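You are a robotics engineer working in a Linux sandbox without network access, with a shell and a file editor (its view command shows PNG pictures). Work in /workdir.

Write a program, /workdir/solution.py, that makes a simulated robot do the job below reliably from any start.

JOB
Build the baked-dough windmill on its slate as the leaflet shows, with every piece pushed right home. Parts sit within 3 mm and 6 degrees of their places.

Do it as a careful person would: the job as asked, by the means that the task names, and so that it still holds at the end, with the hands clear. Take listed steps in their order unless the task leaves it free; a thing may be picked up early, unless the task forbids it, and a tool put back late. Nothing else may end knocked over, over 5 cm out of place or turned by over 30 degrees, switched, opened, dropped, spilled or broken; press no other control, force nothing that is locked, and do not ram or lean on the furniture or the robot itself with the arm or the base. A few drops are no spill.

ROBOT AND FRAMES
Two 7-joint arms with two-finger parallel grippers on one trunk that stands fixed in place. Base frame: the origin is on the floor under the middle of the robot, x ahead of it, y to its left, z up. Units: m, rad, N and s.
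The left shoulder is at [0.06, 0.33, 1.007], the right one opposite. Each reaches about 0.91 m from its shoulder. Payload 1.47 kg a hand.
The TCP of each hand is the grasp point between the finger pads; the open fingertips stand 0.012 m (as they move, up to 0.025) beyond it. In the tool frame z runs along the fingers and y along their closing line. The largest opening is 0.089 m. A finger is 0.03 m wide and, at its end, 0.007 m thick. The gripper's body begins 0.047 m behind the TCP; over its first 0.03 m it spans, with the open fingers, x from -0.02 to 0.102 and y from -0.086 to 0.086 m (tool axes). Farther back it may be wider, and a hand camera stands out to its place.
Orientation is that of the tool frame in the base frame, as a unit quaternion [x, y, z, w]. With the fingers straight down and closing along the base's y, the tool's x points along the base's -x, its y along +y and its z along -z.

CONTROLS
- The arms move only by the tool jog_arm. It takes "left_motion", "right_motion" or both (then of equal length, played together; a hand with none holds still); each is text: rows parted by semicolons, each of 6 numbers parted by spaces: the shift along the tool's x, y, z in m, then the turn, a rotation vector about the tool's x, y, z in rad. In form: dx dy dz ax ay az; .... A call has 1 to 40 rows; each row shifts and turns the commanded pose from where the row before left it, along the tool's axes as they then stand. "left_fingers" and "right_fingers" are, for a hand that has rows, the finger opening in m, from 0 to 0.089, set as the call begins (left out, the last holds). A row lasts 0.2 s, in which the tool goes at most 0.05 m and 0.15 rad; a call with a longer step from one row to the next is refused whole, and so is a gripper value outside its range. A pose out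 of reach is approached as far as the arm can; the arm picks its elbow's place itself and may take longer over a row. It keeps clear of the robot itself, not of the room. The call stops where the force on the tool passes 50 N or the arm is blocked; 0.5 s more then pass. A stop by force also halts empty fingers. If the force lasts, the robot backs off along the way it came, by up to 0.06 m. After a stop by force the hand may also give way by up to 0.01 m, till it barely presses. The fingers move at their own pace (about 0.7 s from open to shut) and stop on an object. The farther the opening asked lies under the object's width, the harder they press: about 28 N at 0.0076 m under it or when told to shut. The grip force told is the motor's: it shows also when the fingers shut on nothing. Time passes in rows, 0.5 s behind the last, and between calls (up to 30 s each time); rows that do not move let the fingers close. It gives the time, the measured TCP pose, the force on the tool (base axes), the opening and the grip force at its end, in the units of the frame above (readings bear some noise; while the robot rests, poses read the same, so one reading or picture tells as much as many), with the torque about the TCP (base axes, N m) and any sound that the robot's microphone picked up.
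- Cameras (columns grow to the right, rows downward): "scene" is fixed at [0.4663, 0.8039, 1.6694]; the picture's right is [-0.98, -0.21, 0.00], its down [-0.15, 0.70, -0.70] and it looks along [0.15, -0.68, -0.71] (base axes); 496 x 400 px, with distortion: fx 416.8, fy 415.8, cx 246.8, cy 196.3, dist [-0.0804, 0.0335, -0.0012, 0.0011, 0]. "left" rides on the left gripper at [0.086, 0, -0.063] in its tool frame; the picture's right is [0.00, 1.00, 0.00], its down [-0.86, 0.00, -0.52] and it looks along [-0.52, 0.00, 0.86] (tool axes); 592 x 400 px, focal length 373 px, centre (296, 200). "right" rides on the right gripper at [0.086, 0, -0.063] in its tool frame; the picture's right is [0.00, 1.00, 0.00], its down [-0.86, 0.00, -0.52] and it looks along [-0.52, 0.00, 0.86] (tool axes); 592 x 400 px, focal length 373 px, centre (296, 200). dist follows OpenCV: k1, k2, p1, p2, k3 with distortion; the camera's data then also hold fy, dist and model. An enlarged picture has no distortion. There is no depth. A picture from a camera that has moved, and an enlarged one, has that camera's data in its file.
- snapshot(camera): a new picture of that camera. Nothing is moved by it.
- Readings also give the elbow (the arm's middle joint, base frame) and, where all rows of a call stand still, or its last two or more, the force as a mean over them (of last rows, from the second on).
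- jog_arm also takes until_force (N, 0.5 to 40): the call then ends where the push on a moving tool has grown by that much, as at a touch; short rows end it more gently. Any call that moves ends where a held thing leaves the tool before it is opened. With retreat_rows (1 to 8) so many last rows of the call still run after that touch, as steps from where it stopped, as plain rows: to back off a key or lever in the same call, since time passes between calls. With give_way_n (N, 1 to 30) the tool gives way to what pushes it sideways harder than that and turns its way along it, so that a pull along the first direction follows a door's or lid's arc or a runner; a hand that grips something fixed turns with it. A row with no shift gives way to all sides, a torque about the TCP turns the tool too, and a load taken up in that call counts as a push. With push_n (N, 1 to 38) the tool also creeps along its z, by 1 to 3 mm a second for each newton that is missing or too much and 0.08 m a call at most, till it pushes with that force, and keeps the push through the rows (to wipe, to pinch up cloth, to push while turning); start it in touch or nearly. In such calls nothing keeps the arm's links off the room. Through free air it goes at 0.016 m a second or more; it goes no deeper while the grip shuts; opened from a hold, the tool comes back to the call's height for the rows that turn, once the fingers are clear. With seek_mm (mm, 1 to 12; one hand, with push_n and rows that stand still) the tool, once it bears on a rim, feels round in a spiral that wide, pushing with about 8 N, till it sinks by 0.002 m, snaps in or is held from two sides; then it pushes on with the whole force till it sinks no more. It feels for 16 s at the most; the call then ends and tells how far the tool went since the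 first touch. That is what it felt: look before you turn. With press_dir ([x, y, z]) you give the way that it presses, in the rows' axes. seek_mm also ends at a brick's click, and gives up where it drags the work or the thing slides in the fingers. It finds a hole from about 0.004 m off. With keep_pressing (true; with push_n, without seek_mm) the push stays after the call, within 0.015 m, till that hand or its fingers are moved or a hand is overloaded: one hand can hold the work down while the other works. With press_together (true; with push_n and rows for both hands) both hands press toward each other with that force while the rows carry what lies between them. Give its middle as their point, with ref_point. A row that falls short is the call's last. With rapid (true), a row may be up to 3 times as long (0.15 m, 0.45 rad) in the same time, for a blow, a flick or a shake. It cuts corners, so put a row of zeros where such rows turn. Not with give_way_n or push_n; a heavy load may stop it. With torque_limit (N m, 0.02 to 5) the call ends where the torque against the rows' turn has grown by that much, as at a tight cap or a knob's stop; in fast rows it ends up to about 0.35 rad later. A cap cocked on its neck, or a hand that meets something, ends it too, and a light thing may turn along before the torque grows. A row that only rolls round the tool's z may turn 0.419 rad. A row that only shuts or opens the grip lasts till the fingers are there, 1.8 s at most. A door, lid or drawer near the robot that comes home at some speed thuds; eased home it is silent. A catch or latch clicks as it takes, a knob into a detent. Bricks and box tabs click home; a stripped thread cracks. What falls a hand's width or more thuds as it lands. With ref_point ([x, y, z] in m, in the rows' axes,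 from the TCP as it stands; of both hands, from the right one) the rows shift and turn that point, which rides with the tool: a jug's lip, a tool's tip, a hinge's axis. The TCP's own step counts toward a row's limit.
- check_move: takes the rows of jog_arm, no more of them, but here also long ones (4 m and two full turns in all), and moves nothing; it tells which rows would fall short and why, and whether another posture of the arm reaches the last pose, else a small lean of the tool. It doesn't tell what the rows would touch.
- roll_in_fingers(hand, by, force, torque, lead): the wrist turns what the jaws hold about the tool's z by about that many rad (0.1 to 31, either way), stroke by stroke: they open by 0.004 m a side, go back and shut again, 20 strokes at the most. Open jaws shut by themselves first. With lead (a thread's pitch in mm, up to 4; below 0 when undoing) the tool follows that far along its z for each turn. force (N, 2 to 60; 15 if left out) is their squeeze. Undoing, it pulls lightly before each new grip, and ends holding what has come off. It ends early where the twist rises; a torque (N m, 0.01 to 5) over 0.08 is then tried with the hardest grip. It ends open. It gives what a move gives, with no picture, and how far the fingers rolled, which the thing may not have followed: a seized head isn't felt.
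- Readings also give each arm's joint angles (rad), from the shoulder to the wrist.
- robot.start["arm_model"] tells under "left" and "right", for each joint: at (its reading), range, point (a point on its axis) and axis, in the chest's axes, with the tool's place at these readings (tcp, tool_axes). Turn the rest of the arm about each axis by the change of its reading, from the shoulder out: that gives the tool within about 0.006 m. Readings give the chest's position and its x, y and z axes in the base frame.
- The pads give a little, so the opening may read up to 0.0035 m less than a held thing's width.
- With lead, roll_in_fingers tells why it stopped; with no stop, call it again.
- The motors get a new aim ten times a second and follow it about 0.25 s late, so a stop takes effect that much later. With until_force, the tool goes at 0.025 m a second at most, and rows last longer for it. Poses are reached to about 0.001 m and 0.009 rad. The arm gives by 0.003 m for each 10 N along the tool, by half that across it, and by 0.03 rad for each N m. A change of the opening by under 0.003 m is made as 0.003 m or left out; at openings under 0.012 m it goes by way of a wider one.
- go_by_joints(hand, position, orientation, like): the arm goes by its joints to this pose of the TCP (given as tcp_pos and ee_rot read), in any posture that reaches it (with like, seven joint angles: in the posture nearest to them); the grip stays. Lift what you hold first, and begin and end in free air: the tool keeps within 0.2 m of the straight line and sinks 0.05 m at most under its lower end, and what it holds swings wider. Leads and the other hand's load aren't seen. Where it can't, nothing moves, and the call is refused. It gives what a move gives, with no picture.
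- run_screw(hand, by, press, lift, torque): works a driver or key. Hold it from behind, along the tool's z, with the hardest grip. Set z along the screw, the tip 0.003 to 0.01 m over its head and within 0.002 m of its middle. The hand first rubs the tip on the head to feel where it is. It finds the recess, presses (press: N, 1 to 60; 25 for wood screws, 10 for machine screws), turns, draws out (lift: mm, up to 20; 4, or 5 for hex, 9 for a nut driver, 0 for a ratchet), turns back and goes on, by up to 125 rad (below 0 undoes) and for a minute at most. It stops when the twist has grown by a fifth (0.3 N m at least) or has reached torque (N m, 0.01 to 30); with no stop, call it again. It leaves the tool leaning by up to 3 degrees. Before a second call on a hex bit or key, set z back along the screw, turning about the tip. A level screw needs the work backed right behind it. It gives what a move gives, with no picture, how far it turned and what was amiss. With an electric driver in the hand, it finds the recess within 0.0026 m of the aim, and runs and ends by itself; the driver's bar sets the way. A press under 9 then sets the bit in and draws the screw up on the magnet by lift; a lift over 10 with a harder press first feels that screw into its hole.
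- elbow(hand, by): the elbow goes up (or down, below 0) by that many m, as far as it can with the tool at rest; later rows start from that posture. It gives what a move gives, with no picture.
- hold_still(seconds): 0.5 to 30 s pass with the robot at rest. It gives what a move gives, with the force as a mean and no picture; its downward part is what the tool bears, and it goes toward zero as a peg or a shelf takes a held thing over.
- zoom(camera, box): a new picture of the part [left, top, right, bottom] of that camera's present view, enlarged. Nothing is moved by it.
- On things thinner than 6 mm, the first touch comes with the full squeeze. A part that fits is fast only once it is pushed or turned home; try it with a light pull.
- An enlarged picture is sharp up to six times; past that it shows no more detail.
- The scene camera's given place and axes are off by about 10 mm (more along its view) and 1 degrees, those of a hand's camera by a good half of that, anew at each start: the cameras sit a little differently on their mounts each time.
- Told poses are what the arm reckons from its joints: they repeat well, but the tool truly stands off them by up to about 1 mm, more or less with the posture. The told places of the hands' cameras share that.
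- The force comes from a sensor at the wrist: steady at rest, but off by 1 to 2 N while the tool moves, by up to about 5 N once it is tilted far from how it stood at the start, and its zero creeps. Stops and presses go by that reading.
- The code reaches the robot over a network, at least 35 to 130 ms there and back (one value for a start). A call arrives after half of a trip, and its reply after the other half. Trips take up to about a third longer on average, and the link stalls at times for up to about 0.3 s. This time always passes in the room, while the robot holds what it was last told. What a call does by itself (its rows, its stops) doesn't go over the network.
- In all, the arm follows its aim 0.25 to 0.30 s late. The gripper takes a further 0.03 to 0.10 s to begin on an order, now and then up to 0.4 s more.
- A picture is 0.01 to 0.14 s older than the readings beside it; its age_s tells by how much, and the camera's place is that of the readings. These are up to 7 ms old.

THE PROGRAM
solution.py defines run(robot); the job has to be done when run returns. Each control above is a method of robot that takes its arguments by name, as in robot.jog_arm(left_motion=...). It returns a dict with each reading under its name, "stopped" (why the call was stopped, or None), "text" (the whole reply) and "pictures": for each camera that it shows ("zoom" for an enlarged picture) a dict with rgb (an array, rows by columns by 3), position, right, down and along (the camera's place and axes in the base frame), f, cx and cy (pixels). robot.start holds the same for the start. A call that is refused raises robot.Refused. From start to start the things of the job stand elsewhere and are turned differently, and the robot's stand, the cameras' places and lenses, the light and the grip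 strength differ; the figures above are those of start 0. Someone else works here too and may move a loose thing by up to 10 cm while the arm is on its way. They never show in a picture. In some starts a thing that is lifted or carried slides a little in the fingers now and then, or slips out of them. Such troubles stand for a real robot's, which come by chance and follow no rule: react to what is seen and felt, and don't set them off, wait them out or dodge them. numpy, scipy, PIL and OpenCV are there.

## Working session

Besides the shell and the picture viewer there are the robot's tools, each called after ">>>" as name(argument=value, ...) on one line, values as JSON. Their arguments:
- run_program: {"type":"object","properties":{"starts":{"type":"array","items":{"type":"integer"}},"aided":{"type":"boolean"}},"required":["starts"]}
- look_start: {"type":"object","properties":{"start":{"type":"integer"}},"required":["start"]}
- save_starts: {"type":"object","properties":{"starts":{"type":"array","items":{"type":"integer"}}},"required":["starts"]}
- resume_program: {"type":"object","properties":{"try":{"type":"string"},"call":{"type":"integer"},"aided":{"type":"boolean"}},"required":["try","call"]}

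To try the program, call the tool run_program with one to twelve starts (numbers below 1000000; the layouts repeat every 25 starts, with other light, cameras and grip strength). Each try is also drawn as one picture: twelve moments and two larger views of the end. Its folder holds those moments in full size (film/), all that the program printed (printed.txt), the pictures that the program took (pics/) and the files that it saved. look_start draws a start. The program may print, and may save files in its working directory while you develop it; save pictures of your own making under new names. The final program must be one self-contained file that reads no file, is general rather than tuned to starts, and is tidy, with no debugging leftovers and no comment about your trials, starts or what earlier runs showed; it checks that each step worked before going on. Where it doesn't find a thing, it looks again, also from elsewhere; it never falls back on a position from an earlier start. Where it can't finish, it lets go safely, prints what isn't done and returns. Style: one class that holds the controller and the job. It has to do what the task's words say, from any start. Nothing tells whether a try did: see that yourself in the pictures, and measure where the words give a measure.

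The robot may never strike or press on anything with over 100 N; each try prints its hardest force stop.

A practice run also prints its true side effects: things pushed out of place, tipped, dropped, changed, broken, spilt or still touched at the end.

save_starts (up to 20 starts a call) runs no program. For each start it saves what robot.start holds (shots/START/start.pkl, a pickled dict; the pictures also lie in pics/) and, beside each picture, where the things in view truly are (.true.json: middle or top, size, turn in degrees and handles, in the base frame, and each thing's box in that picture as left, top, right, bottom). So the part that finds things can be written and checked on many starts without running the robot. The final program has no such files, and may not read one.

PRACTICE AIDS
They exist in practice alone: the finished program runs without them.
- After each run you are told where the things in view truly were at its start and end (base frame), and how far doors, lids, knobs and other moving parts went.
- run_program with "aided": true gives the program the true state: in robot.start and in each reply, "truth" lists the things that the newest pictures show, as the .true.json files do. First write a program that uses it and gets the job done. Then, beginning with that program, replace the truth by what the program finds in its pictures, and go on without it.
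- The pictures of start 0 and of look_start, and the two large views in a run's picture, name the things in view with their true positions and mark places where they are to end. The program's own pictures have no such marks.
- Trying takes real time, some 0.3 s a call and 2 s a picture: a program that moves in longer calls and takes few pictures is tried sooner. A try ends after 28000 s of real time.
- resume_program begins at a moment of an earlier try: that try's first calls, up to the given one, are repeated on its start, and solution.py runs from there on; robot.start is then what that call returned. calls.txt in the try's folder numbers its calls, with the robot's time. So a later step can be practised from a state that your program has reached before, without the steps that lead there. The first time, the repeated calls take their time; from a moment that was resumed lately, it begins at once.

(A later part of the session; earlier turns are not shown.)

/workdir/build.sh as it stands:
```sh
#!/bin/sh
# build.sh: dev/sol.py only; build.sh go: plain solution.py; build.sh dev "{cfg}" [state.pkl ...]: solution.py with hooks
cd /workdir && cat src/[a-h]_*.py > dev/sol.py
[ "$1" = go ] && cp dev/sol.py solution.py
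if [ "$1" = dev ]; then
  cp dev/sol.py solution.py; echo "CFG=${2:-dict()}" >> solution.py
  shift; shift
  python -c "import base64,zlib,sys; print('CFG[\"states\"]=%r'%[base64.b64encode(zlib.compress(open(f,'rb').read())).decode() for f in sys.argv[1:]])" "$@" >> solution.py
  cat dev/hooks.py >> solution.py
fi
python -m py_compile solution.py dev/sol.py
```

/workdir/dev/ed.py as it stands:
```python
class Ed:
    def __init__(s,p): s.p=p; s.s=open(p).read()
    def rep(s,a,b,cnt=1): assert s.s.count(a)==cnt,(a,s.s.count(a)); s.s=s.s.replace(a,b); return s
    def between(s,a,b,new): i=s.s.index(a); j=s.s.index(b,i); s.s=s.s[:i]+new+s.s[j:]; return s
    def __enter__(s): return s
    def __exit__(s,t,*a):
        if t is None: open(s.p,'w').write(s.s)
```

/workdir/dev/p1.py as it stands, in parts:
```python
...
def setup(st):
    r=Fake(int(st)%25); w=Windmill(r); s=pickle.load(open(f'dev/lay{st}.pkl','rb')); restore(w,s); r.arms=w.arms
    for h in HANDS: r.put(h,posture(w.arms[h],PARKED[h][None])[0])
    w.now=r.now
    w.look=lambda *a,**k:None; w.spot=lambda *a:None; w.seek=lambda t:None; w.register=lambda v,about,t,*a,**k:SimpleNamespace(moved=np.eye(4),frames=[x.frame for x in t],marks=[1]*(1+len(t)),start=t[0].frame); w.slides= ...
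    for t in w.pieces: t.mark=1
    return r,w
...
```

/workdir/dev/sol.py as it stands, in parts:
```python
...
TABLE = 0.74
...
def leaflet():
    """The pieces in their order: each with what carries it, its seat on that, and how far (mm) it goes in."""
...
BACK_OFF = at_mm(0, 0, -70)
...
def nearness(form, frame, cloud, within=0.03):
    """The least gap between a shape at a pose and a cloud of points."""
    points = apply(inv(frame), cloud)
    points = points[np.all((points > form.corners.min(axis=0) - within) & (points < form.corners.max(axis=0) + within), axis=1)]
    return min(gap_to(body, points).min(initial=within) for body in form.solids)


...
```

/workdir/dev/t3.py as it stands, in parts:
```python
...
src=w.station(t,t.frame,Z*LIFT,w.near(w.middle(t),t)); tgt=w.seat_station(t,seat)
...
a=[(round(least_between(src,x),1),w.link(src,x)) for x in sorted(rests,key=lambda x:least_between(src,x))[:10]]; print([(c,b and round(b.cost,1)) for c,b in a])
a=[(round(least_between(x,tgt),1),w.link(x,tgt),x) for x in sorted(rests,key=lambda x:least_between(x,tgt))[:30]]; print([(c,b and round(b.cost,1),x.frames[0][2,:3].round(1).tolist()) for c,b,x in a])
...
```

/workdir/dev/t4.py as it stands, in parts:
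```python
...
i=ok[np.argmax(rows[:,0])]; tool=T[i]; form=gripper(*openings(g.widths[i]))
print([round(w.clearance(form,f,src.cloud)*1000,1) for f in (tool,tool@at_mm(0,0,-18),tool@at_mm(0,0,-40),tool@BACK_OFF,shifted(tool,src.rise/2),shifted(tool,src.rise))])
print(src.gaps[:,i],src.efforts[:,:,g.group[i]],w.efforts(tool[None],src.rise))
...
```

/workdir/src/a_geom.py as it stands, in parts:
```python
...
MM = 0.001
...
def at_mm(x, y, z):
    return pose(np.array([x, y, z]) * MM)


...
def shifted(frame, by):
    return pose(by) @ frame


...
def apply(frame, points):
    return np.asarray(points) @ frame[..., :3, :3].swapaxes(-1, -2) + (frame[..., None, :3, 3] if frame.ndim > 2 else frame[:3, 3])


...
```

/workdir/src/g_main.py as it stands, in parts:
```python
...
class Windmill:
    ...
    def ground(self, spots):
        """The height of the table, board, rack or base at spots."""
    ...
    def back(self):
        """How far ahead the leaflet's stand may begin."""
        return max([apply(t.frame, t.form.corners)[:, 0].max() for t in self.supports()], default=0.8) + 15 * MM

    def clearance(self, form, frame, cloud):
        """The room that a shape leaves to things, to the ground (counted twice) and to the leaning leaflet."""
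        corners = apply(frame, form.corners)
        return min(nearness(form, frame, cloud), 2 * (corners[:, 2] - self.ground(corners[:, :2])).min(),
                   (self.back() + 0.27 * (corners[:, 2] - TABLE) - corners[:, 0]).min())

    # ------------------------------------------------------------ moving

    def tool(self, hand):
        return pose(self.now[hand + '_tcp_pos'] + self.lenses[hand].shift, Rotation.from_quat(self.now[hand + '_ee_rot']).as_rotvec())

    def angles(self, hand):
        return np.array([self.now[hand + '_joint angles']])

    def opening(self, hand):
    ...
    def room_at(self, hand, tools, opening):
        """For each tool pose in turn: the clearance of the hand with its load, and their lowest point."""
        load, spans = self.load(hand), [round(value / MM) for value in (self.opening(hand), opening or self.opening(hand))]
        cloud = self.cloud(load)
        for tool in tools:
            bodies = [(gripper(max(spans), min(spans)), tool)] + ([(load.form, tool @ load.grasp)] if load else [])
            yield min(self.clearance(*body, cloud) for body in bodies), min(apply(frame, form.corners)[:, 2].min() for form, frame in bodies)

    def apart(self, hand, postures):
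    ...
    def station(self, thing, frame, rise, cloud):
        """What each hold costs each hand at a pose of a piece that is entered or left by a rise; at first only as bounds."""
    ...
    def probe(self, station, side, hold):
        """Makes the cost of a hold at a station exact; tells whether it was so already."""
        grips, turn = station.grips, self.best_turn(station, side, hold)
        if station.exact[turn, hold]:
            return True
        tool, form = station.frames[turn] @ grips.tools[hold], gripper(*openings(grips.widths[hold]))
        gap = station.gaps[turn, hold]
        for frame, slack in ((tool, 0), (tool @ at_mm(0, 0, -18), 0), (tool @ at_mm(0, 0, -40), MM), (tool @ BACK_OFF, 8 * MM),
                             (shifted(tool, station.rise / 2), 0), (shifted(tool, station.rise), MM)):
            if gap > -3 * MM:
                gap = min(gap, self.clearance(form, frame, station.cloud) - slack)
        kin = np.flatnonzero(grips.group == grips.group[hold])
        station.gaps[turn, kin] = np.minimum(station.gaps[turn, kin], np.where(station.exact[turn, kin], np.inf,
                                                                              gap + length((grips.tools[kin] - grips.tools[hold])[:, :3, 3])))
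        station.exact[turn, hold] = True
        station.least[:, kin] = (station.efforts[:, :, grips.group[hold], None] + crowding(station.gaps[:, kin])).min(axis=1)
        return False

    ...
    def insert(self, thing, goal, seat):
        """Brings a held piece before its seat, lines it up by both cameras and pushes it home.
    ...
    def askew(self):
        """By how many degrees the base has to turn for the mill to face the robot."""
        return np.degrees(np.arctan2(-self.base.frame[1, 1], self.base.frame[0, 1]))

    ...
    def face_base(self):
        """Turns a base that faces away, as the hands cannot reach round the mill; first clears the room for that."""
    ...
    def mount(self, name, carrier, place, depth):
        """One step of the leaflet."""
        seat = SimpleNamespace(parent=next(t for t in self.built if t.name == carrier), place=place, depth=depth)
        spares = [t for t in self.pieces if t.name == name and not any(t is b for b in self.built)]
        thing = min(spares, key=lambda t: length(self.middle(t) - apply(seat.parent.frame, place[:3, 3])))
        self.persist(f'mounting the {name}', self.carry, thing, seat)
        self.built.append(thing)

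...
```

```bash
cd /workdir && cat > /tmp/e.py <<'EOF'
import sys; sys.path.insert(0,'dev')
from ed import Ed
with Ed('src/g_main.py') as e:
    e.between("    def clearance(self, form","    # ------------------------------------------------------------ moving",'''    def headroom(self, form, frame):
        """The room that a shape leaves to the ground (counted twice) and to the leaning leaflet."""
        corners = apply(frame, form.corners)
        return min(2 * (corners[:, 2] - self.ground(corners[:, :2])).min(), (self.back() + 0.27 * (corners[:, 2] - TABLE) - corners[:, 0]).min())

''')
    e.rep("            yield min(self.clearance(*body, cloud) for body in bodies), min(apply(frame, form.corners)[:, 2].min() for form, frame in bodies)\n",
          "            yield (min(min(nearness(*body, cloud), self.headroom(*body)) for body in bodies),\n                   min(apply(frame, form.corners)[:, 2].min() for form, frame in bodies))\n")
    e.between("        gap = station.gaps[turn, hold]\n","        kin = np.flatnonzero(","        gap = np.inf\n"+'''        for frame, slack in ((tool, 0), (tool @ at_mm(0, 0, -18), 0), (tool @ at_mm(0, 0, -40), MM), (tool @ BACK_OFF, 8 * MM),
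                             (shifted(tool, station.rise / 2), 0), (shifted(tool, station.rise), MM)):
            if gap > -3 * MM:
                gap = min(gap, nearness(form, frame, station.cloud) - slack)
                station.gaps[turn, hold] = min(station.gaps[turn, hold], self.headroom(form, frame) - slack)
''')
with Ed('dev/t4.py') as e: e.rep("w.clearance(form,f,src.cloud)","nearness(form,f,src.cloud)")
EOF
python /tmp/e.py && ./build.sh && cat > dev/p2.py <<'EOF'
# doorstep only
from p1 import *
for st in sys.argv[1:]:
    r,w=setup(st); out=[]
    if abs(w.askew())>15: w.check_base=lambda:0; w.face_base()
    for name,carrier,seat,depth in leaflet()[:6]:
        th=next(x for x in w.pieces if x.name==name and not any(x is b for b in w.built)); th.frame=w.base.frame@seat; w.built.append(th)
    route=w.route
    def rt(th,*a):
        t=time.process_time(); p=route(th,*a); out.append(f"{p.hand[0]}{'' if p.target.seat is a[0] else '-SLOT' if p.target.seat else '-REST'} {p.cost:.1f} w{p.width*1000:.0f} {(p.start@p.tool)[:3,2]}>{(p.goal@p.tool)[:3,2]} up{p.goal[2,:3]} [{time.process_time()-t:.1f}]"); return p
    w.route=rt
    try: w.mount(*leaflet()[6][:3],9*MM)
    except Exception as e: out.append(f'FAILED {e}')
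    print(st,' | '.join(out),flush=True)
EOF
(python dev/p2.py 100 103 105 106 107 110 > /tmp/pa.txt 2>&1 & python dev/p2.py 111 113 114 117 120 123 > /tmp/pb.txt 2>&1; wait; cat /tmp/pa.txt /tmp/pb.txt)
```

```text
100 l-REST 2.7 w36 [-0.1 -0.5 -0.9]>[-0.  -0.9 -0.5] up[0. 0. 1.] [2.2] | r 3.2 w36 [-0.  -0.3 -1. ]>[ 0.3 -0.  -1. ] up[0. 0. 1.] [0.1]
103 l 4.0 w36 [ 0.3  0.  -1. ]>[ 0.3  0.  -1. ] up[-0. -0.  1.] [0.1]
105 l-REST 2.9 w36 [-0.1 -0.9 -0.5]>[ 0.3  0.4 -0.9] up[0. 0. 1.] [2.5] | r 1.8 w36 [-0. -0. -1.]>[-0. -0. -1.] up[ 0. -0.  1.] [0.2]
106 r-REST 4.7 w36 [ 0.3 -0.  -1. ]>[ 0.3 -0.  -1. ] up[ 0. -1.  0.] [2.9] | r 6.0 w36 [-0.5 -0.  -0.9]>[ 0.9 -0.  -0.5] up[ 0. -0.  1.] [0.0]
107 l-REST 1.3 w36 [-0.3  0.1 -0.9]>[ 0.   0.3 -1. ] up[ 0. -1.  0.] [1.9] | r 5.8 w36 [ 0.  -0.5 -0.9]>[ 0.9 -0.  -0.5] up[0. 0. 1.] [0.0]
110 l-REST 1.4 w36 [ 0. -0. -1.]>[-0. -0. -1.] up[ 0. -1.  0.] [2.9] | l-REST 3.6 w36 [ 0.7  0.4 -0.5]>[ 0.3  0.4 -0.9] up[0. 0. 1.] [2.7] | l 1.9 w36 [-0. -0. -1.]>[-0. -0. -1.] up[ 0. -0.  1.] [0.1]
111 l-REST 2.0 w36 [-0.3 -0.  -1. ]>[ 0.1 -0.2 -1. ] up[ 0. -1.  0.] [2.8] | r 5.6 w36 [ 0.3 -0.4 -0.9]>[ 0.9 -0.  -0.5] up[ 0. -0.  1.] [0.0]
113 l 4.1 w36 [-0.2 -0.2 -1. ]>[ 0.3 -0.  -1. ] up[ 0. -0.  1.] [0.4]
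114 r 4.5 w36 [ 0.4 -0.  -0.9]>[ 0.9  0.  -0.5] up[0. 0. 1.] [0.0]
117 l-REST 0.7 w36 [-0.1 -0.  -1. ]>[ 0.  0. -1.] up[ 0. -1.  0.] [1.9] | l 5.6 w36 [-0.4 -0.3 -0.9]>[ 0.9  0.  -0.5] up[0. 0. 1.] [0.0]
120 l-REST 0.9 w20 [-0.4  0.1 -0.9]>[-0.3  0.2 -0.9] up[-0.9  0.   0.4] [3.3] | r-REST 1.6 w20 [ 0.7 -0.4 -0.6]>[-0.3  0.  -1. ] up[0. 0. 1.] [2.5] | l 2.0 w36 [ 0.  0. -1.]>[-0. -0. -1.] up[ 0. -0.  1.] [0.2]
123 l-REST 2.7 w20 [ 0. -0. -1.]>[ 0.2  0.3 -0.9] up[-0.9  0.   0.4] [3.4] | l-REST 1.5 w20 [-0.4 -0.7 -0.6]>[-0.3  0.  -1. ] up[0. 0. 1.] [2.0] | l 1.9 w36 [ 0.  0. -1.]>[ 0.  0. -1.] up[-0.  0.  1.] [0.1]
```

```bash
cd /workdir && for s in 1 103 110; do grep -E "MOUNT|END" runs/022_start$s/log.txt | awk '{printf "%s/%s/%s ", $1,$2,$NF}'; echo; done; ls -la --time-style=full-iso runs/022_start103/ | awk '{print $7,$9}' | sort | sed -n '2p;$p'; ls runs/022_start103/pics | wc -l; nproc; free -m
```

```text
45/125s/354 66/173s/531 90/238s/726 113/300s/882 139/358s/1070 163/414s/1260 187/477s/1441 217/539s/1621 236/582s/1710 256/634s/1852 276/683s/1980 295/735s/2106 316/776s/2235 335/824s/2348 358/879s/2498 380/930s/2626 402/982s/2719 517/1255s/3219 
45/119s/321 82/215s/617 104/263s/751 129/339s/964 147/389s/1141 166/442s/1296 190/502s/1472 254/672s/1833 281/757s/2001 299/799s/2136 323/858s/2280 342/914s/2424 363/962s/2520 386/1021s/2621 465/1264s/2977 488/1319s/3079 510/1376s/3174 542/1451s/3352 593/1567s/3617 635/1678s/3886 747/1989s/4827 
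45/125s/358 62/159s/479 84/217s/671 102/271s/813 120/321s/961 140/376s/1133 160/429s/1305 196/524s/1580 225/621s/1752 243/664s/1872 265/714s/2021 283/760s/2139 305/811s/2288 357/960s/2595 376/1009s/2678 398/1062s/2766 420/1115s/2854 453/1176s/2993 489/1246s/3144 524/1318s/3293 616/1588s/4000 
00:00:00.000000000 calls.txt
18:20:06.376739595 .
494
2
               total        used        free      shared  buff/cache   available
Mem:            3984         350        3490          13         372        3634
Swap:              0           0           0
```

```bash
cd /workdir && ./build.sh dev "dict(tries=4,optional=('doorstep','wheat sheaf','finial','flour sack','picket fence'))" && rm -rf src_023 && cp -r src src_023
```

```text
(no output)
```

>>> run_program(starts=[107,117,102,104,108,109,112,115], aided=true)

```text
start 107: the program ran to its end; ended at 720 s after 271 calls; force stops 0; side effects: none; picture: runs/023_start107/film.png
truly, at the start (base frame, m): windmill base middle [0.683, 0.057, 0.763], turned 91.0 degrees; door wall middle [0.472, 0.365, 0.787], turned -90.0 degrees; two-window wall middle [0.524, 0.365, 0.787], turned -90.0 degrees; one-window wall middle [0.576, 0.365, 0.787], turned -90.0 degrees; picket fence middle [0.524, 0.255, 0.778], turned -90.0 degrees; little flour sack middle [0.448, 0.169, 0.773], turned 5.0 degrees; one-window wall middle [0.628, 0.365, 0.787], turned -90.0 degrees; picket fence middle [0.576, 0.255, 0.778], turned -90.0 degrees; little flour sack middle [0.524, 0.059, 0.773], turned 111.0 degrees; doorstep middle [0.404, 0.367, 0.75], turned 79.0 degrees; wheat sheaf middle [0.531, 0.184, 0.788], turned -113.0 degrees; gallery deck middle [0.618, -0.219, 0.765], turned 179.0 degrees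; large tower storey middle [0.63, -0.36, 0.772], turned 70.0 degrees; medium tower storey middle [0.459, -0.354, 0.772], turned 44.0 degrees; small tower storey middle [0.475, -0.252, 0.772], turned -90.0 degrees; dark windmill roof middle [0.47, -0.151, 0.776], turned -45.0 degrees
truly, at the end (base frame, m): windmill base middle [0.632, 0.024, 0.763], turned -93.0 degrees; door wall middle [0.621, 0.024, 0.795], turned 87.0 degrees; two-window wall middle [0.693, 0.021, 0.795], turned -93.0 degrees; one-window wall middle [0.655, -0.013, 0.795], turned 176.0 degrees; picket fence middle [0.524, 0.255, 0.778], turned -90.0 degrees; little flour sack middle [0.625, -0.065, 0.785], turned 0.0 degrees; one-window wall middle [0.659, 0.058, 0.795], turned 177.0 degrees; picket fence middle [0.576, 0.255, 0.778], turned -90.0 degrees; little flour sack middle [0.686, -0.068, 0.785], turned 130.0 degrees; doorstep middle [0.446, 0.13, 0.763], turned -120.0 degrees; wheat sheaf middle [0.531, 0.184, 0.788], turned -113.0 degrees; gallery deck middle [0.618, -0.219, 0.765], turned 179.0 degrees; large tower storey middle [0.63, -0.36, 0.772], turned 70.0 degrees; medium tower storey middle [0.459, -0.354, 0.772], turned 44.0 degrees; small tower storey middle [0.475, -0.252, 0.772], turned -90.0 degrees; dark windmill roof middle [0.47, -0.151, 0.776], turned -45.0 degrees
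Trying again: the right arm was held up on its way.
Trying again: the right arm was held up on its way.
SKIPPED doorstep
Stopped: the right arm was held up on its way. Not mounted: doorstep, wheat sheaf, picket fence, picket fence, gallery deck, large storey, medium storey, small storey, roof, finial, axle, dark sail, light sail, hub cap.
The hands could not be put away: the right arm was held up on its way.

start 117: the program ran to its end; ended at 2131 s after 910 calls; force stops 0; side effects: wm hub on the floor; picture: runs/023_start117/film.png
truly, at the start (base frame, m): windmill base middle [0.722, -0.077, 0.763], turned 88.0 degrees; door wall middle [0.522, 0.265, 0.787], turned -90.0 degrees; two-window wall middle [0.574, 0.265, 0.787], turned -90.0 degrees; one-window wall middle [0.626, 0.265, 0.787], turned -90.0 degrees; picket fence middle [0.574, 0.155, 0.778], turned -90.0 degrees; little flour sack middle [0.521, -0.019, 0.773], turned -121.0 degrees; one-window wall middle [0.678, 0.265, 0.787], turned -90.0 degrees; picket fence middle [0.626, 0.155, 0.778], turned -90.0 degrees; little flour sack middle [0.58, 0.062, 0.773], turned 34.0 degrees; doorstep middle [0.452, 0.254, 0.75], turned 89.0 degrees; wheat sheaf middle [0.678, 0.128, 0.792], turned -90.0 degrees; gallery deck middle [0.65, -0.3, 0.765], turned -90.0 degrees; large tower storey middle [0.67, -0.435, 0.772], turned -90.0 degrees; medium tower storey middle [0.5, -0.454, 0.772], turned -147.0 degrees; small tower storey middle [0.525, -0.352, 0.772], turned -90.0 degrees; dark windmill roof middle [0.525, -0.239, 0.776], turned 0.0 degrees
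truly, at the end (base frame, m): windmill base middle [0.676, -0.074, 0.763], turned -87.0 degrees; door wall middle [0.665, -0.075, 0.795], turned 93.0 degrees; two-window wall middle [0.744, -0.07, 0.796], turned -87.0 degrees; one-window wall middle [0.703, -0.109, 0.795], turned 3.0 degrees; picket fence middle [0.611, -0.15, 0.786], turned -87.0 degrees; little flour sack middle [0.74, -0.16, 0.785], turned 72.0 degrees; picket fence middle [0.602, -0.006, 0.786], turned -86.0 degrees; little flour sack middle [0.679, -0.164, 0.785], turned 26.0 degrees; doorstep middle [0.649, -0.075, 0.776], turned -87.0 degrees; wheat sheaf middle [0.701, 0.018, 0.8], turned -106.0 degrees; gallery deck middle [0.717, -0.072, 0.831], turned -176.0 degrees; large tower storey middle [0.717, -0.072, 0.854], turned 4.0 degrees; medium tower storey middle [0.718, -0.071, 0.884], turned -177.0 degrees; small tower storey middle [0.718, -0.071, 0.914], turned 1.0 degrees; dark windmill roof middle [0.744, -0.071, 0.948], turned -90.0 degrees; finial middle [0.718, -0.07, 0.976], turned -143.0 degrees
Trying again: the flour sack does not show where it was.
Trying again: the doorstep does not show where it was.
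Trying again: the hub cap does not go in.
Trying again: the hub cap does not go in.
Trying again: the hub cap or its seat does not look as it should.
Trying again: the hub cap or its seat does not look as it should.
Stopped: mounting the hub cap did not work. Not mounted: hub cap.

start 102: the program ran to its end; ended at 1556 s after 690 calls; force stops 0; side effects: none; picture: runs/023_start102/film.png
truly, at the start (base frame, m): windmill base middle [0.61, 0.02, 0.763], turned -90.0 degrees; door wall middle [0.422, 0.365, 0.787], turned -90.0 degrees; two-window wall middle [0.474, 0.365, 0.787], turned -90.0 degrees; one-window wall middle [0.526, 0.365, 0.787], turned -90.0 degrees; picket fence middle [0.474, 0.255, 0.778], turned -90.0 degrees; little flour sack middle [0.399, 0.155, 0.773], turned 44.0 degrees; one-window wall middle [0.578, 0.365, 0.787], turned -90.0 degrees; picket fence middle [0.526, 0.255, 0.778], turned -90.0 degrees; little flour sack middle [0.475, 0.077, 0.773], turned -135.0 degrees; doorstep middle [0.355, 0.196, 0.75], turned 111.0 degrees; wheat sheaf middle [0.578, 0.228, 0.792], turned -90.0 degrees; gallery deck middle [0.55, -0.2, 0.765], turned -90.0 degrees; large tower storey middle [0.57, -0.335, 0.772], turned -90.0 degrees; medium tower storey middle [0.413, -0.336, 0.772], turned -23.0 degrees; small tower storey middle [0.425, -0.252, 0.772], turned -90.0 degrees; dark windmill roof middle [0.418, -0.148, 0.776], turned -132.0 degrees
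truly, at the end (base frame, m): windmill base middle [0.61, 0.02, 0.763], turned -90.0 degrees; door wall middle [0.6, 0.02, 0.795], turned 89.0 degrees; one-window wall middle [0.636, -0.016, 0.795], turned 180.0 degrees; picket fence middle [0.54, -0.051, 0.786], turned -90.0 degrees; little flour sack middle [0.609, -0.069, 0.785], turned 39.0 degrees; one-window wall middle [0.636, 0.056, 0.795], turned 180.0 degrees; picket fence middle [0.54, 0.092, 0.786], turned -90.0 degrees; doorstep middle [0.46, 0.029, 0.763], turned -150.0 degrees; wheat sheaf middle [0.64, 0.11, 0.8], turned -88.0 degrees; gallery deck middle [0.637, 0.021, 0.831], turned -90.0 degrees; large tower storey middle [0.636, 0.021, 0.854], turned -90.0 degrees; medium tower storey middle [0.637, 0.021, 0.884], turned -90.0 degrees; small tower storey middle [0.637, 0.02, 0.914], turned 180.0 degrees; dark windmill roof middle [0.663, 0.02, 0.948], turned -90.0 degrees; finial middle [0.637, 0.019, 0.976], turned -91.0 degrees; square axle middle [0.603, 0.02, 0.944], turned -1.0 degrees
Trying again: the doorstep does not go in.
Trying again: the doorstep or its seat does not look as it should.
Trying again: the doorstep does not show where it was.
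SKIPPED doorstep

start 104: the program ran to its end; ended at 1796 s after 727 calls; force stops 0; side effects: none; picture: runs/023_start104/film.png
truly, at the start (base frame, m): windmill base middle [0.76, 0.07, 0.763], turned -90.0 degrees; door wall middle [0.572, 0.415, 0.787], turned -90.0 degrees; two-window wall middle [0.624, 0.415, 0.787], turned -90.0 degrees; one-window wall middle [0.676, 0.415, 0.787], turned -90.0 degrees; picket fence middle [0.624, 0.305, 0.778], turned -90.0 degrees; little flour sack middle [0.575, 0.198, 0.773], turned -90.0 degrees; one-window wall middle [0.728, 0.415, 0.787], turned -90.0 degrees; picket fence middle [0.676, 0.305, 0.778], turned -90.0 degrees; little flour sack middle [0.606, 0.147, 0.773], turned -25.0 degrees; doorstep middle [0.507, 0.273, 0.749], turned -79.0 degrees; wheat sheaf middle [0.728, 0.278, 0.792], turned -90.0 degrees; gallery deck middle [0.7, -0.15, 0.765], turned -90.0 degrees; large tower storey middle [0.736, -0.286, 0.772], turned 73.0 degrees; medium tower storey middle [0.538, -0.275, 0.772], turned 178.0 degrees; small tower storey middle [0.575, -0.202, 0.772], turned -90.0 degrees; dark windmill roof middle [0.575, -0.089, 0.776], turned 0.0 degrees
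truly, at the end (base frame, m): windmill base middle [0.76, 0.07, 0.763], turned -90.0 degrees; door wall middle [0.749, 0.07, 0.795], turned -90.0 degrees; two-window wall middle [0.829, 0.07, 0.796], turned 90.0 degrees; picket fence middle [0.69, -0.002, 0.786], turned 90.0 degrees; little flour sack middle [0.759, -0.02, 0.785], turned -111.0 degrees; one-window wall middle [0.786, 0.106, 0.795], turned 180.0 degrees; picket fence middle [0.691, 0.142, 0.786], turned -90.0 degrees; doorstep middle [0.733, 0.07, 0.776], turned -90.0 degrees; wheat sheaf middle [0.79, 0.159, 0.8], turned -107.0 degrees; gallery deck middle [0.802, 0.07, 0.831], turned -90.0 degrees; large tower storey middle [0.802, 0.07, 0.854], turned 0.0 degrees; medium tower storey middle [0.803, 0.07, 0.884], turned 90.0 degrees; small tower storey middle [0.804, 0.071, 0.914], turned -90.0 degrees; dark windmill roof middle [0.83, 0.071, 0.948], turned -90.0 degrees; finial middle [0.804, 0.071, 0.976], turned -175.0 degrees; square axle middle [0.77, 0.071, 0.944], turned -1.0 degrees
Trying again: the flour sack does not show where it was.
Trying again: the hub cap or its seat does not look as it should.
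Trying again: the hub cap or its seat does not look as it should.
Trying again: the hub cap or its seat does not look as it should.
Trying again: the hub cap or its seat does not look as it should.
Stopped: mounting the hub cap did not work. Not mounted: hub cap.

start 108: the program ran to its end; ended at 1297 s after 580 calls; force stops 0; side effects: none; picture: runs/023_start108/film.png
truly, at the start (base frame, m): windmill base middle [0.56, 0.07, 0.763], turned -90.0 degrees; door wall middle [0.372, 0.415, 0.787], turned -90.0 degrees; two-window wall middle [0.424, 0.415, 0.787], turned -90.0 degrees; one-window wall middle [0.476, 0.415, 0.787], turned -90.0 degrees; picket fence middle [0.424, 0.305, 0.778], turned -90.0 degrees; little flour sack middle [0.336, 0.226, 0.773], turned -5.0 degrees; one-window wall middle [0.528, 0.415, 0.787], turned -90.0 degrees; picket fence middle [0.476, 0.305, 0.778], turned -90.0 degrees; little flour sack middle [0.343, 0.129, 0.773], turned 82.0 degrees; doorstep middle [0.37, 0.305, 0.768], turned -90.0 degrees; wheat sheaf middle [0.403, 0.17, 0.788], turned 97.0 degrees; gallery deck middle [0.5, -0.15, 0.765], turned -90.0 degrees; large tower storey middle [0.521, -0.296, 0.772], turned 9.0 degrees; medium tower storey middle [0.37, -0.287, 0.772], turned -135.0 degrees; small tower storey middle [0.375, -0.202, 0.772], turned -90.0 degrees; dark windmill roof middle [0.36, -0.086, 0.776], turned -86.0 degrees
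truly, at the end (base frame, m): windmill base middle [0.56, 0.07, 0.763], turned -90.0 degrees; door wall middle [0.549, 0.07, 0.795], turned 90.0 degrees; two-window wall middle [0.622, 0.07, 0.795], turned 90.0 degrees; one-window wall middle [0.586, 0.034, 0.795], turned -180.0 degrees; picket fence middle [0.491, -0.002, 0.786], turned -90.0 degrees; little flour sack middle [0.559, -0.02, 0.785], turned -137.0 degrees; picket fence middle [0.49, 0.142, 0.786], turned -90.0 degrees; little flour sack middle [0.619, -0.019, 0.785], turned 79.0 degrees; doorstep middle [0.533, 0.07, 0.776], turned -91.0 degrees; wheat sheaf middle [0.591, 0.16, 0.8], turned 77.0 degrees; gallery deck middle [0.586, 0.071, 0.831], turned -90.0 degrees; large tower storey middle [0.586, 0.071, 0.854], turned 0.0 degrees; medium tower storey middle [0.587, 0.07, 0.884], turned 90.0 degrees; small tower storey middle [0.587, 0.07, 0.914], turned 0.0 degrees; dark windmill roof middle [0.614, 0.07, 0.948], turned -90.0 degrees; finial middle [0.587, 0.069, 0.976], turned -128.0 degrees
Trying again: the doorstep or its seat does not look as it should.

start 109: the program ran to its end; ended at 1862 s after 850 calls; force stops 0; side effects: wm axle on the floor; wm dark on the floor; wm light on the floor; picture: runs/023_start109/film.png
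truly, at the start (base frame, m): windmill base middle [0.61, 0.07, 0.763], turned -90.0 degrees; door wall middle [0.422, 0.415, 0.787], turned -90.0 degrees; two-window wall middle [0.474, 0.415, 0.787], turned -90.0 degrees; one-window wall middle [0.526, 0.415, 0.787], turned -90.0 degrees; picket fence middle [0.474, 0.305, 0.778], turned -90.0 degrees; little flour sack middle [0.398, 0.185, 0.773], turned 16.0 degrees; one-window wall middle [0.578, 0.415, 0.787], turned -90.0 degrees; picket fence middle [0.526, 0.305, 0.778], turned -90.0 degrees; little flour sack middle [0.455, 0.139, 0.773], turned -58.0 degrees; doorstep middle [0.364, 0.237, 0.755], turned -136.0 degrees; wheat sheaf middle [0.578, 0.278, 0.792], turned -90.0 degrees; gallery deck middle [0.55, -0.15, 0.765], turned -90.0 degrees; large tower storey middle [0.558, -0.302, 0.772], turned 148.0 degrees; medium tower storey middle [0.395, -0.275, 0.772], turned 178.0 degrees; small tower storey middle [0.4, -0.19, 0.772], turned 175.0 degrees; dark windmill roof middle [0.425, -0.089, 0.776], turned 0.0 degrees
truly, at the end (base frame, m): windmill base middle [0.61, 0.07, 0.763], turned -90.0 degrees; door wall middle [0.599, 0.071, 0.796], turned 90.0 degrees; picket fence middle [0.541, -0.001, 0.786], turned -90.0 degrees; little flour sack middle [0.609, -0.019, 0.785], turned 4.0 degrees; one-window wall middle [0.636, 0.106, 0.795], turned -180.0 degrees; picket fence middle [0.541, 0.143, 0.786], turned -90.0 degrees; little flour sack middle [0.669, -0.019, 0.785], turned -47.0 degrees; doorstep middle [0.584, 0.071, 0.776], turned -90.0 degrees; wheat sheaf middle [0.641, 0.16, 0.8], turned -93.0 degrees; gallery deck middle [0.648, 0.071, 0.831], turned -90.0 degrees; large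 tower storey middle [0.649, 0.071, 0.854], turned 90.0 degrees; medium tower storey middle [0.65, 0.071, 0.884], turned 90.0 degrees; small tower storey middle [0.65, 0.071, 0.914], turned -90.0 degrees; dark windmill roof middle [0.677, 0.071, 0.948], turned -90.0 degrees; finial middle [0.651, 0.071, 0.976], turned -47.0 degrees; square axle middle [0.116, 0.509, 0.018], turned 112.0 degrees
Trying again: the doorstep does not go in.
Trying again: the hub cap does not go in.
Trying again: the hub cap or its seat does not look as it should.
Trying again: the hub cap or its seat does not look as it should.
Trying again: the hub cap or its seat does not look as it should.
Stopped: mounting the hub cap did not work. Not mounted: hub cap.

start 112: the program ran to its end; ended at 1716 s after 735 calls; force stops 0; side effects: none; picture: runs/023_start112/film.png
truly, at the start (base frame, m): windmill base middle [0.76, -0.03, 0.763], turned -90.0 degrees; door wall middle [0.572, 0.315, 0.787], turned -90.0 degrees; two-window wall middle [0.624, 0.315, 0.787], turned -90.0 degrees; one-window wall middle [0.676, 0.315, 0.787], turned -90.0 degrees; picket fence middle [0.624, 0.205, 0.778], turned -90.0 degrees; little flour sack middle [0.561, 0.076, 0.773], turned -63.0 degrees; one-window wall middle [0.728, 0.315, 0.787], turned -90.0 degrees; picket fence middle [0.676, 0.205, 0.778], turned -90.0 degrees; little flour sack middle [0.611, -0.021, 0.773], turned 157.0 degrees; doorstep middle [0.531, 0.229, 0.763], turned -101.0 degrees; wheat sheaf middle [0.728, 0.178, 0.792], turned -90.0 degrees; gallery deck middle [0.7, -0.25, 0.765], turned -90.0 degrees; large tower storey middle [0.69, -0.414, 0.772], turned 26.0 degrees; medium tower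 storey middle [0.55, -0.408, 0.772], turned 59.0 degrees; small tower storey middle [0.575, -0.302, 0.772], turned -90.0 degrees; dark windmill roof middle [0.557, -0.191, 0.776], turned 105.0 degrees
truly, at the end (base frame, m): windmill base middle [0.76, -0.03, 0.763], turned -90.0 degrees; door wall middle [0.749, -0.03, 0.795], turned 90.0 degrees; two-window wall middle [0.828, -0.029, 0.796], turned 90.0 degrees; one-window wall middle [0.786, -0.066, 0.795], turned -1.0 degrees; picket fence middle [0.691, -0.101, 0.786], turned -90.0 degrees; little flour sack middle [0.758, -0.119, 0.785], turned -96.0 degrees; one-window wall middle [0.786, 0.007, 0.795], turned 0.0 degrees; picket fence middle [0.691, 0.043, 0.786], turned -90.0 degrees; little flour sack middle [0.819, -0.12, 0.785], turned -90.0 degrees; doorstep middle [0.733, -0.03, 0.776], turned -90.0 degrees; wheat sheaf middle [0.791, 0.06, 0.8], turned 166.0 degrees; gallery deck middle [0.798, -0.029, 0.831], turned 179.0 degrees; large tower storey middle [0.798, -0.028, 0.854], turned 89.0 degrees; medium tower storey middle [0.799, -0.028, 0.884], turned -1.0 degrees; small tower storey middle [0.799, -0.027, 0.914], turned -1.0 degrees; dark windmill roof middle [0.826, -0.027, 0.948], turned -91.0 degrees
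Trying again: the hub cap or its seat does not look as it should.
Trying again: the hub cap or its seat does not look as it should.
Trying again: the hub cap or its seat does not look as it should.

start 115: the program ran to its end; ended at 1564 s after 673 calls; force stops 0; side effects: none; picture: runs/023_start115/film.png
truly, at the start (base frame, m): windmill base middle [0.66, -0.08, 0.763], turned -90.0 degrees; door wall middle [0.472, 0.265, 0.787], turned -90.0 degrees; two-window wall middle [0.524, 0.265, 0.787], turned -90.0 degrees; one-window wall middle [0.576, 0.265, 0.787], turned -90.0 degrees; picket fence middle [0.524, 0.155, 0.778], turned -90.0 degrees; little flour sack middle [0.509, 0.06, 0.773], turned 30.0 degrees; one-window wall middle [0.628, 0.265, 0.787], turned -90.0 degrees; picket fence middle [0.576, 0.155, 0.778], turned -90.0 degrees; little flour sack middle [0.45, 0.016, 0.773], turned 134.0 degrees; doorstep middle [0.443, 0.379, 0.749], turned -169.0 degrees; wheat sheaf middle [0.628, 0.128, 0.792], turned -90.0 degrees; gallery deck middle [0.6, -0.3, 0.765], turned -90.0 degrees; large tower storey middle [0.62, -0.435, 0.772], turned -90.0 degrees; medium tower storey middle [0.513, -0.454, 0.772], turned -91.0 degrees; small tower storey middle [0.475, -0.352, 0.772], turned -90.0 degrees; dark windmill roof middle [0.455, -0.246, 0.776], turned 114.0 degrees
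truly, at the end (base frame, m): windmill base middle [0.661, -0.08, 0.763], turned -90.0 degrees; door wall middle [0.65, -0.08, 0.795], turned 90.0 degrees; two-window wall middle [0.727, -0.08, 0.795], turned -90.0 degrees; one-window wall middle [0.686, -0.116, 0.795], turned -180.0 degrees; picket fence middle [0.592, -0.151, 0.786], turned -90.0 degrees; little flour sack middle [0.72, -0.169, 0.785], turned 52.0 degrees; picket fence middle [0.591, -0.008, 0.786], turned -90.0 degrees; little flour sack middle [0.66, -0.169, 0.785], turned 144.0 degrees; doorstep middle [0.467, 0.025, 0.762], turned -114.0 degrees; wheat sheaf middle [0.691, 0.011, 0.8], turned -104.0 degrees; gallery deck middle [0.686, -0.079, 0.831], turned -90.0 degrees; large tower storey middle [0.686, -0.079, 0.854], turned -91.0 degrees; medium tower storey middle [0.686, -0.08, 0.884], turned 180.0 degrees; small tower storey middle [0.687, -0.079, 0.914], turned -180.0 degrees; dark windmill roof middle [0.713, -0.079, 0.948], turned -90.0 degrees; finial middle [0.687, -0.079, 0.976], turned -112.0 degrees
Trying again: the doorstep or its seat does not look as it should.
Trying again: the doorstep or its seat does not look as it should.
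Trying again: the doorstep or its seat does not look as it should.
SKIPPED doorstep
```

View /workdir/runs/023_start108/film.png

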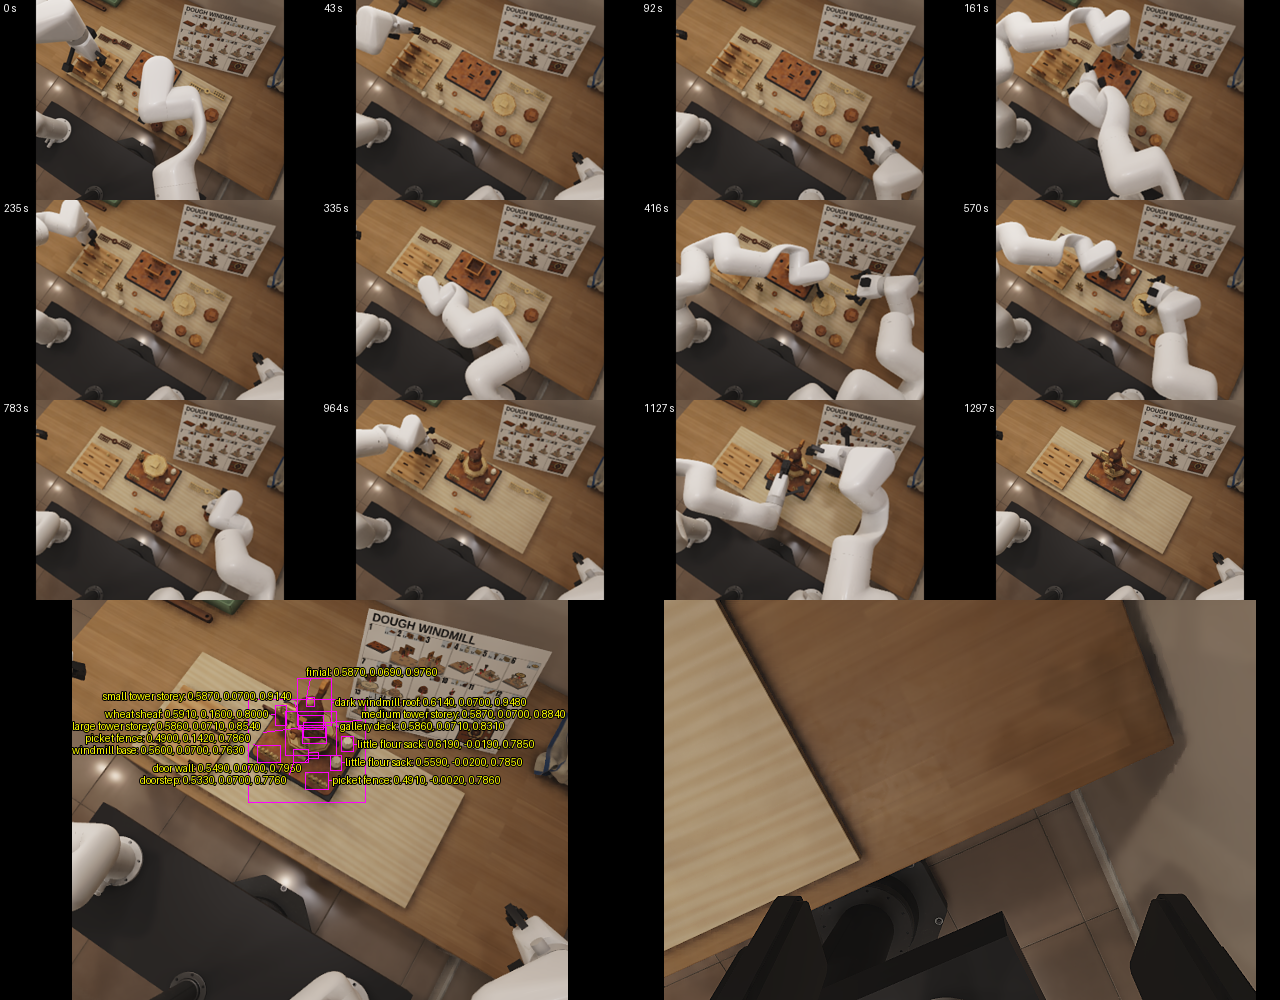

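```bash
cd /workdir; awk '/MOUNT axle/,0' runs/023_start104/log.txt | grep -v " reg" | cut -c1-170 | head -90
```

```text
 464  1159s  ==== MOUNT axle real 2339
 464  1159s   route axle right final 3.85 w 18 z src [0.26, 0.0, -0.96] dst [0.26, 0.97, 0.0] [0.6s]
 470  1188s    spot axle 0.73 moved [1.1 0.3]  [0.0s]
 472  1193s    free  [563.1  12.6 783.8] F [-2.1, -0.4, 0.1] M [0.06, -0.3, 0.01]
 475  1198s   picked None o 0.0169 F 11.5 [0.4s]
 479  1227s    watch ['right', 'left'] [ 0.2 -0.5 -0.8] [0.5s]
 481  1227s    short [ 1.7 -2.5 58.4] [-0.4  0.3  0.3] [6.8 6.6 6.5] home [744.1  71.7 945.5] [1.3s]
 484  1230s    short [ 0.1 -0.3 47.7] [ 0.1 -0.3  0.1] [6.6 6.6 6.6] home [743.7  72.1 945.4] [0.2s]
 486  1233s     felt [-2.0, -5.6, 3.0] [680.9  48.2 946.1]
 487  1235s     free  [690.   49.2 945. ] F [-1.9, -6.1, 3.3] M [-0.5, 0.13, -0.08]
 488  1237s     felt [-2.0, -6.1, 3.2] [690.4  48.9 945.6]
 490  1237s     short [ 0.4  0.2 38.5] [-0.1  0.3 -0.3] [6.7 7.  6.4] home [743.8  72.9 945.7] [0.2s]
 491  1239s     free  [700.4  48.7 943.9] F [-2.1, -5.3, 3.5] M [-0.48, 0.12, -0.11]
 492  1241s     felt [-2.0, -5.5, 3.1] [700.7  48.4 944.4]
 493  1243s     free  [707.9  48.9 944.8] F [-2.1, -5.6, 3.0] M [-0.46, 0.12, -0.11]
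 494  1244s     felt [-2.2, -5.7, 3.2] [708.2  48.6 945.4]
 495  1246s     free  [717.   47.9 945.2] F [-2.1, -5.5, 3.0] M [-0.45, 0.13, -0.11]
 496  1248s     felt [-2.2, -5.5, 2.9] [717.4  47.5 945.8]
 497  1250s     free  [725.1  49.  945.1] F [-1.9, -5.4, 2.6] M [-0.38, 0.1, -0.1]
 498  1252s     felt [-2.1, -5.4, 3.0] [725.5  48.7 945.6]
 499  1253s     free  [729.4  48.7 944.2] F [-2.2, -5.2, 2.9] M [-0.44, 0.12, -0.07]
 499  1253s    slide_in True
 499  1253s    let go axle [-2.2, -5.2, 2.9] None [750.9  72.1 944.7]
 505  1257s    VERIFIED axle  local [ -0.5  -8.2 169. ]
 505  1257s  ==== MOUNT dark sail real 2608
 505  1257s   route dark sail left final 3.99 w 32 z src [0.35, -0.35, -0.87] dst [0.87, 0.35, -0.35] [0.5s]
 510  1282s    spot dark sail 0.64 moved [0.4 0.2]  [0.0s]
 512  1288s    free  [818.3 363.3 781.1] F [0.2, -0.6, -0.2] M [0.05, 0.01, 0.0]
 515  1292s   picked None o 0.0304 F 10.4 [0.3s]
 518  1313s    watch ['left', 'right'] [ 0.1 -0.1 -1. ] [0.4s]
 520  1313s    short [ 1.   0.9 59.5] [-1.  -0.4 -0.2] [7.3 5.1 7.3] home [746.7  71.2 943.9] [2.7s]
 523  1318s    short [-0.3  0.2 47.8] [0.  0.1 0. ] [6.5 5.4 7.3] home [746.5  71.3 943.7] [0.3s]
 525  1321s     felt [-0.1, -0.7, 0.2] [668.2  67.5 946.8]
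 526  1323s     free  [678.2  67.3 946.9] F [-0.1, -0.7, 0.2] M [0.02, 0.06, 0.04]
 527  1325s     felt [0.0, -0.6, 0.1] [678.1  67.3 947.6]
 529  1325s     short [-0.1  0.6 37.7] [0.2 0.2 0.1] [6.5 5.2 7.2] home [746.3  71.5 944. ] [0.3s]
 530  1327s     free  [687.5  66.5 946.5] F [0.1, -0.7, 0.7] M [0.03, 0.04, 0.04]
 531  1329s     felt [-0.1, -0.7, 0.5] [687.5  66.4 947.2]
 532  1331s     free  [696.2  67.  947. ] F [-0.2, -0.4, 0.2] M [0.03, 0.0, 0.0]
 533  1332s     felt [-0.2, -0.4, 0.2] [696.1  66.9 947.8]
 534  1335s     free  [704.3  66.7 946.8] F [-0.1, -0.6, 1.0] M [0.04, 0.01, 0.06]
 535  1336s     felt [-0.1, -0.6, 1.2] [704.2  66.5 947.6]
 536  1338s     free  [713.3  67.6 946. ] F [-0.2, -1.2, 2.3] M [0.05, -0.01, 0.06]
 537  1340s     felt [-0.1, -0.8, 2.2] [713.4  67.8 946.7]
 538  1342s     free  [716.6  66.8 947.1] F [-1.1, -0.8, 1.2] M [0.04, 0.0, 0.03]
 538  1342s    slide_in True
 538  1342s    let go dark sail [-1.1, -0.8, 1.2] None [742.1  71.1 944.2]
 544  1345s    VERIFIED dark sail  local [ -0.2 -19.  169. ]
 544  1345s  ==== MOUNT light sail real 2837
 544  1345s   route light sail right final 4.37 w 32 z src [0.36, -0.35, -0.87] dst [0.87, -0.35, -0.35] [0.6s]
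 548  1362s    spot light sail 0.57 moved [1.3 0.5]  [0.0s]
 550  1367s    free  [ 823.4 -218.8  784. ] F [-2.1, -0.3, -1.1] M [-0.02, -0.32, 0.12]
 553  1371s   picked None o 0.0304 F 9.2 [1.4s]
 556  1389s    watch ['right', 'left'] [-0. -0. -1.] [0.5s]
 558  1389s    short [ 0.3  0.4 51.1] [ 0.3 -0.1  0.1] [5.9 4.  7.7] home [737.4  69.8 944. ] [3.8s]
 560  1397s     felt [-3.2, -1.8, -1.0] [666.7  72.3 944.8]
 561  1399s     free  [677.3  72.3 945.9] F [-3.4, -1.9, -0.9] M [0.07, -0.28, 0.41]
 562  1400s     felt [-3.3, -1.9, -0.8] [677.7  72.1 946.5]
 564  1400s     short [ 0.4  0.2 27.2] [ 0.2 -0.1  0.1] [5.6 4.4 7.4] home [737.2  69.7 944.4] [0.4s]
 565  1403s     free  [685.5  72.1 945.8] F [-3.3, -1.8, -0.6] M [0.08, -0.24, 0.38]
 566  1405s     felt [-3.3, -1.9, -0.3] [685.8  71.8 946.2]
 567  1407s     free  [694.2  72.4 945.7] F [-2.9, -2.1, -0.9] M [0.07, -0.29, 0.42]
 568  1408s     felt [-3.0, -2.1, -0.6] [694.5  72.2 946.2]
 569  1410s     free  [702.3  71.9 946. ] F [-3.1, -1.8, -0.3] M [0.09, -0.22, 0.38]
 570  1412s     felt [-3.4, -2.0, -0.5] [702.7  71.6 946.5]
 571  1414s     free  [705.6  72.7 946.1] F [-4.1, -1.5, -0.2] M [0.07, -0.27, 0.39]
 571  1414s    slide_in True
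 571  1414s    let go light sail [-4.1, -1.5, -0.2] None [733.2  70.  944.5]
 577  1418s    VERIFIED light sail  local [ -1.3 -29.7 169. ]
 577  1418s  ==== MOUNT hub cap real 3043
 577  1418s   route hub cap left final 3.01 w 26 z src [-0.01, -0.0, -1.0] dst [1.0, -0.0, -0.0] [3.7s]
 581  1435s    spot hub cap 0.65 moved [0.4 3.2]  [0.0s]
 583  1440s    free  [589.2  94.  779.9] F [0.2, -0.2, 0.0] M [0.02, 0.03, 0.01]
 586  1445s   picked None o 0.0252 F 10.3 [1.1s]
 588  1458s    watch ['left', 'right'] [-0.1  1.  -0.2] [0.6s]
 590  1458s    short [ 0.6 -0.9 42.4] [-0.3  0.1  0.2] [4.5 4.7 6.8] home [717.6  70.6 944.4] [1.8s]
 593  1462s    short [-0.7  0.4 27.7] [-0.5  0.   0.1] [4.5 4.9 7.4] home [717.6  70.6 944.6] [0.3s]
 595  1465s     felt [-0.7, -0.5, 0.2] [670.1  70.3 944.1]
 596  1467s     free  [680.8  71.3 943.8] F [-1.3, -0.9, -0.1] M [-0.01, 0.02, 0.03]
 597  1469s     felt [-1.4, -0.9, 0.0] [680.8  71.2 944.5]
 599  1469s     short [-0.   0.5 18.6] [ 0.   0.1 -0. ] [4.4 4.8 7.4] home [718.6  71.  944.3] [0.3s]
 599  1469s    slide_in False
 602  1472s    short [ 0.4  0.4 33. ] [0.1 0.3 0. ] [4.4 5.1 7. ] home [718.8  71.7 944.5] [1.0s]
 604  1476s     felt [-0.7, -0.9, 0.3] [671.7  71.8 944.1]
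 605  1478s     free  [681.3  72.3 943.1] F [-1.1, -0.9, 0.3] M [-0.01, 0.05, 0.02]
 606  1479s     felt [-1.4, -0.8, 0.1] [681.3  72.2 943.9]
 608  1479s     short [-0.1  0.7 18.6] [ 0.2 -0.4  0.1] [4.2 4.8 7.3] home [719.1  72.  943.6] [0.3s]
 608  1479s    slide_in False
 611  1482s    short [ 0.2  0.7 31.6] [ 0.1  0.3 -0.1] [4.3 5.1 7.2] home [719.2  71.9 943.8] [1.0s]
 614  1484s    short [ 0.8  0.7 28. ] [ 0.  -0.2 -0.1] [4.2 5.1 7.6] home [719.1  71.9 943.4] [0.3s]
```

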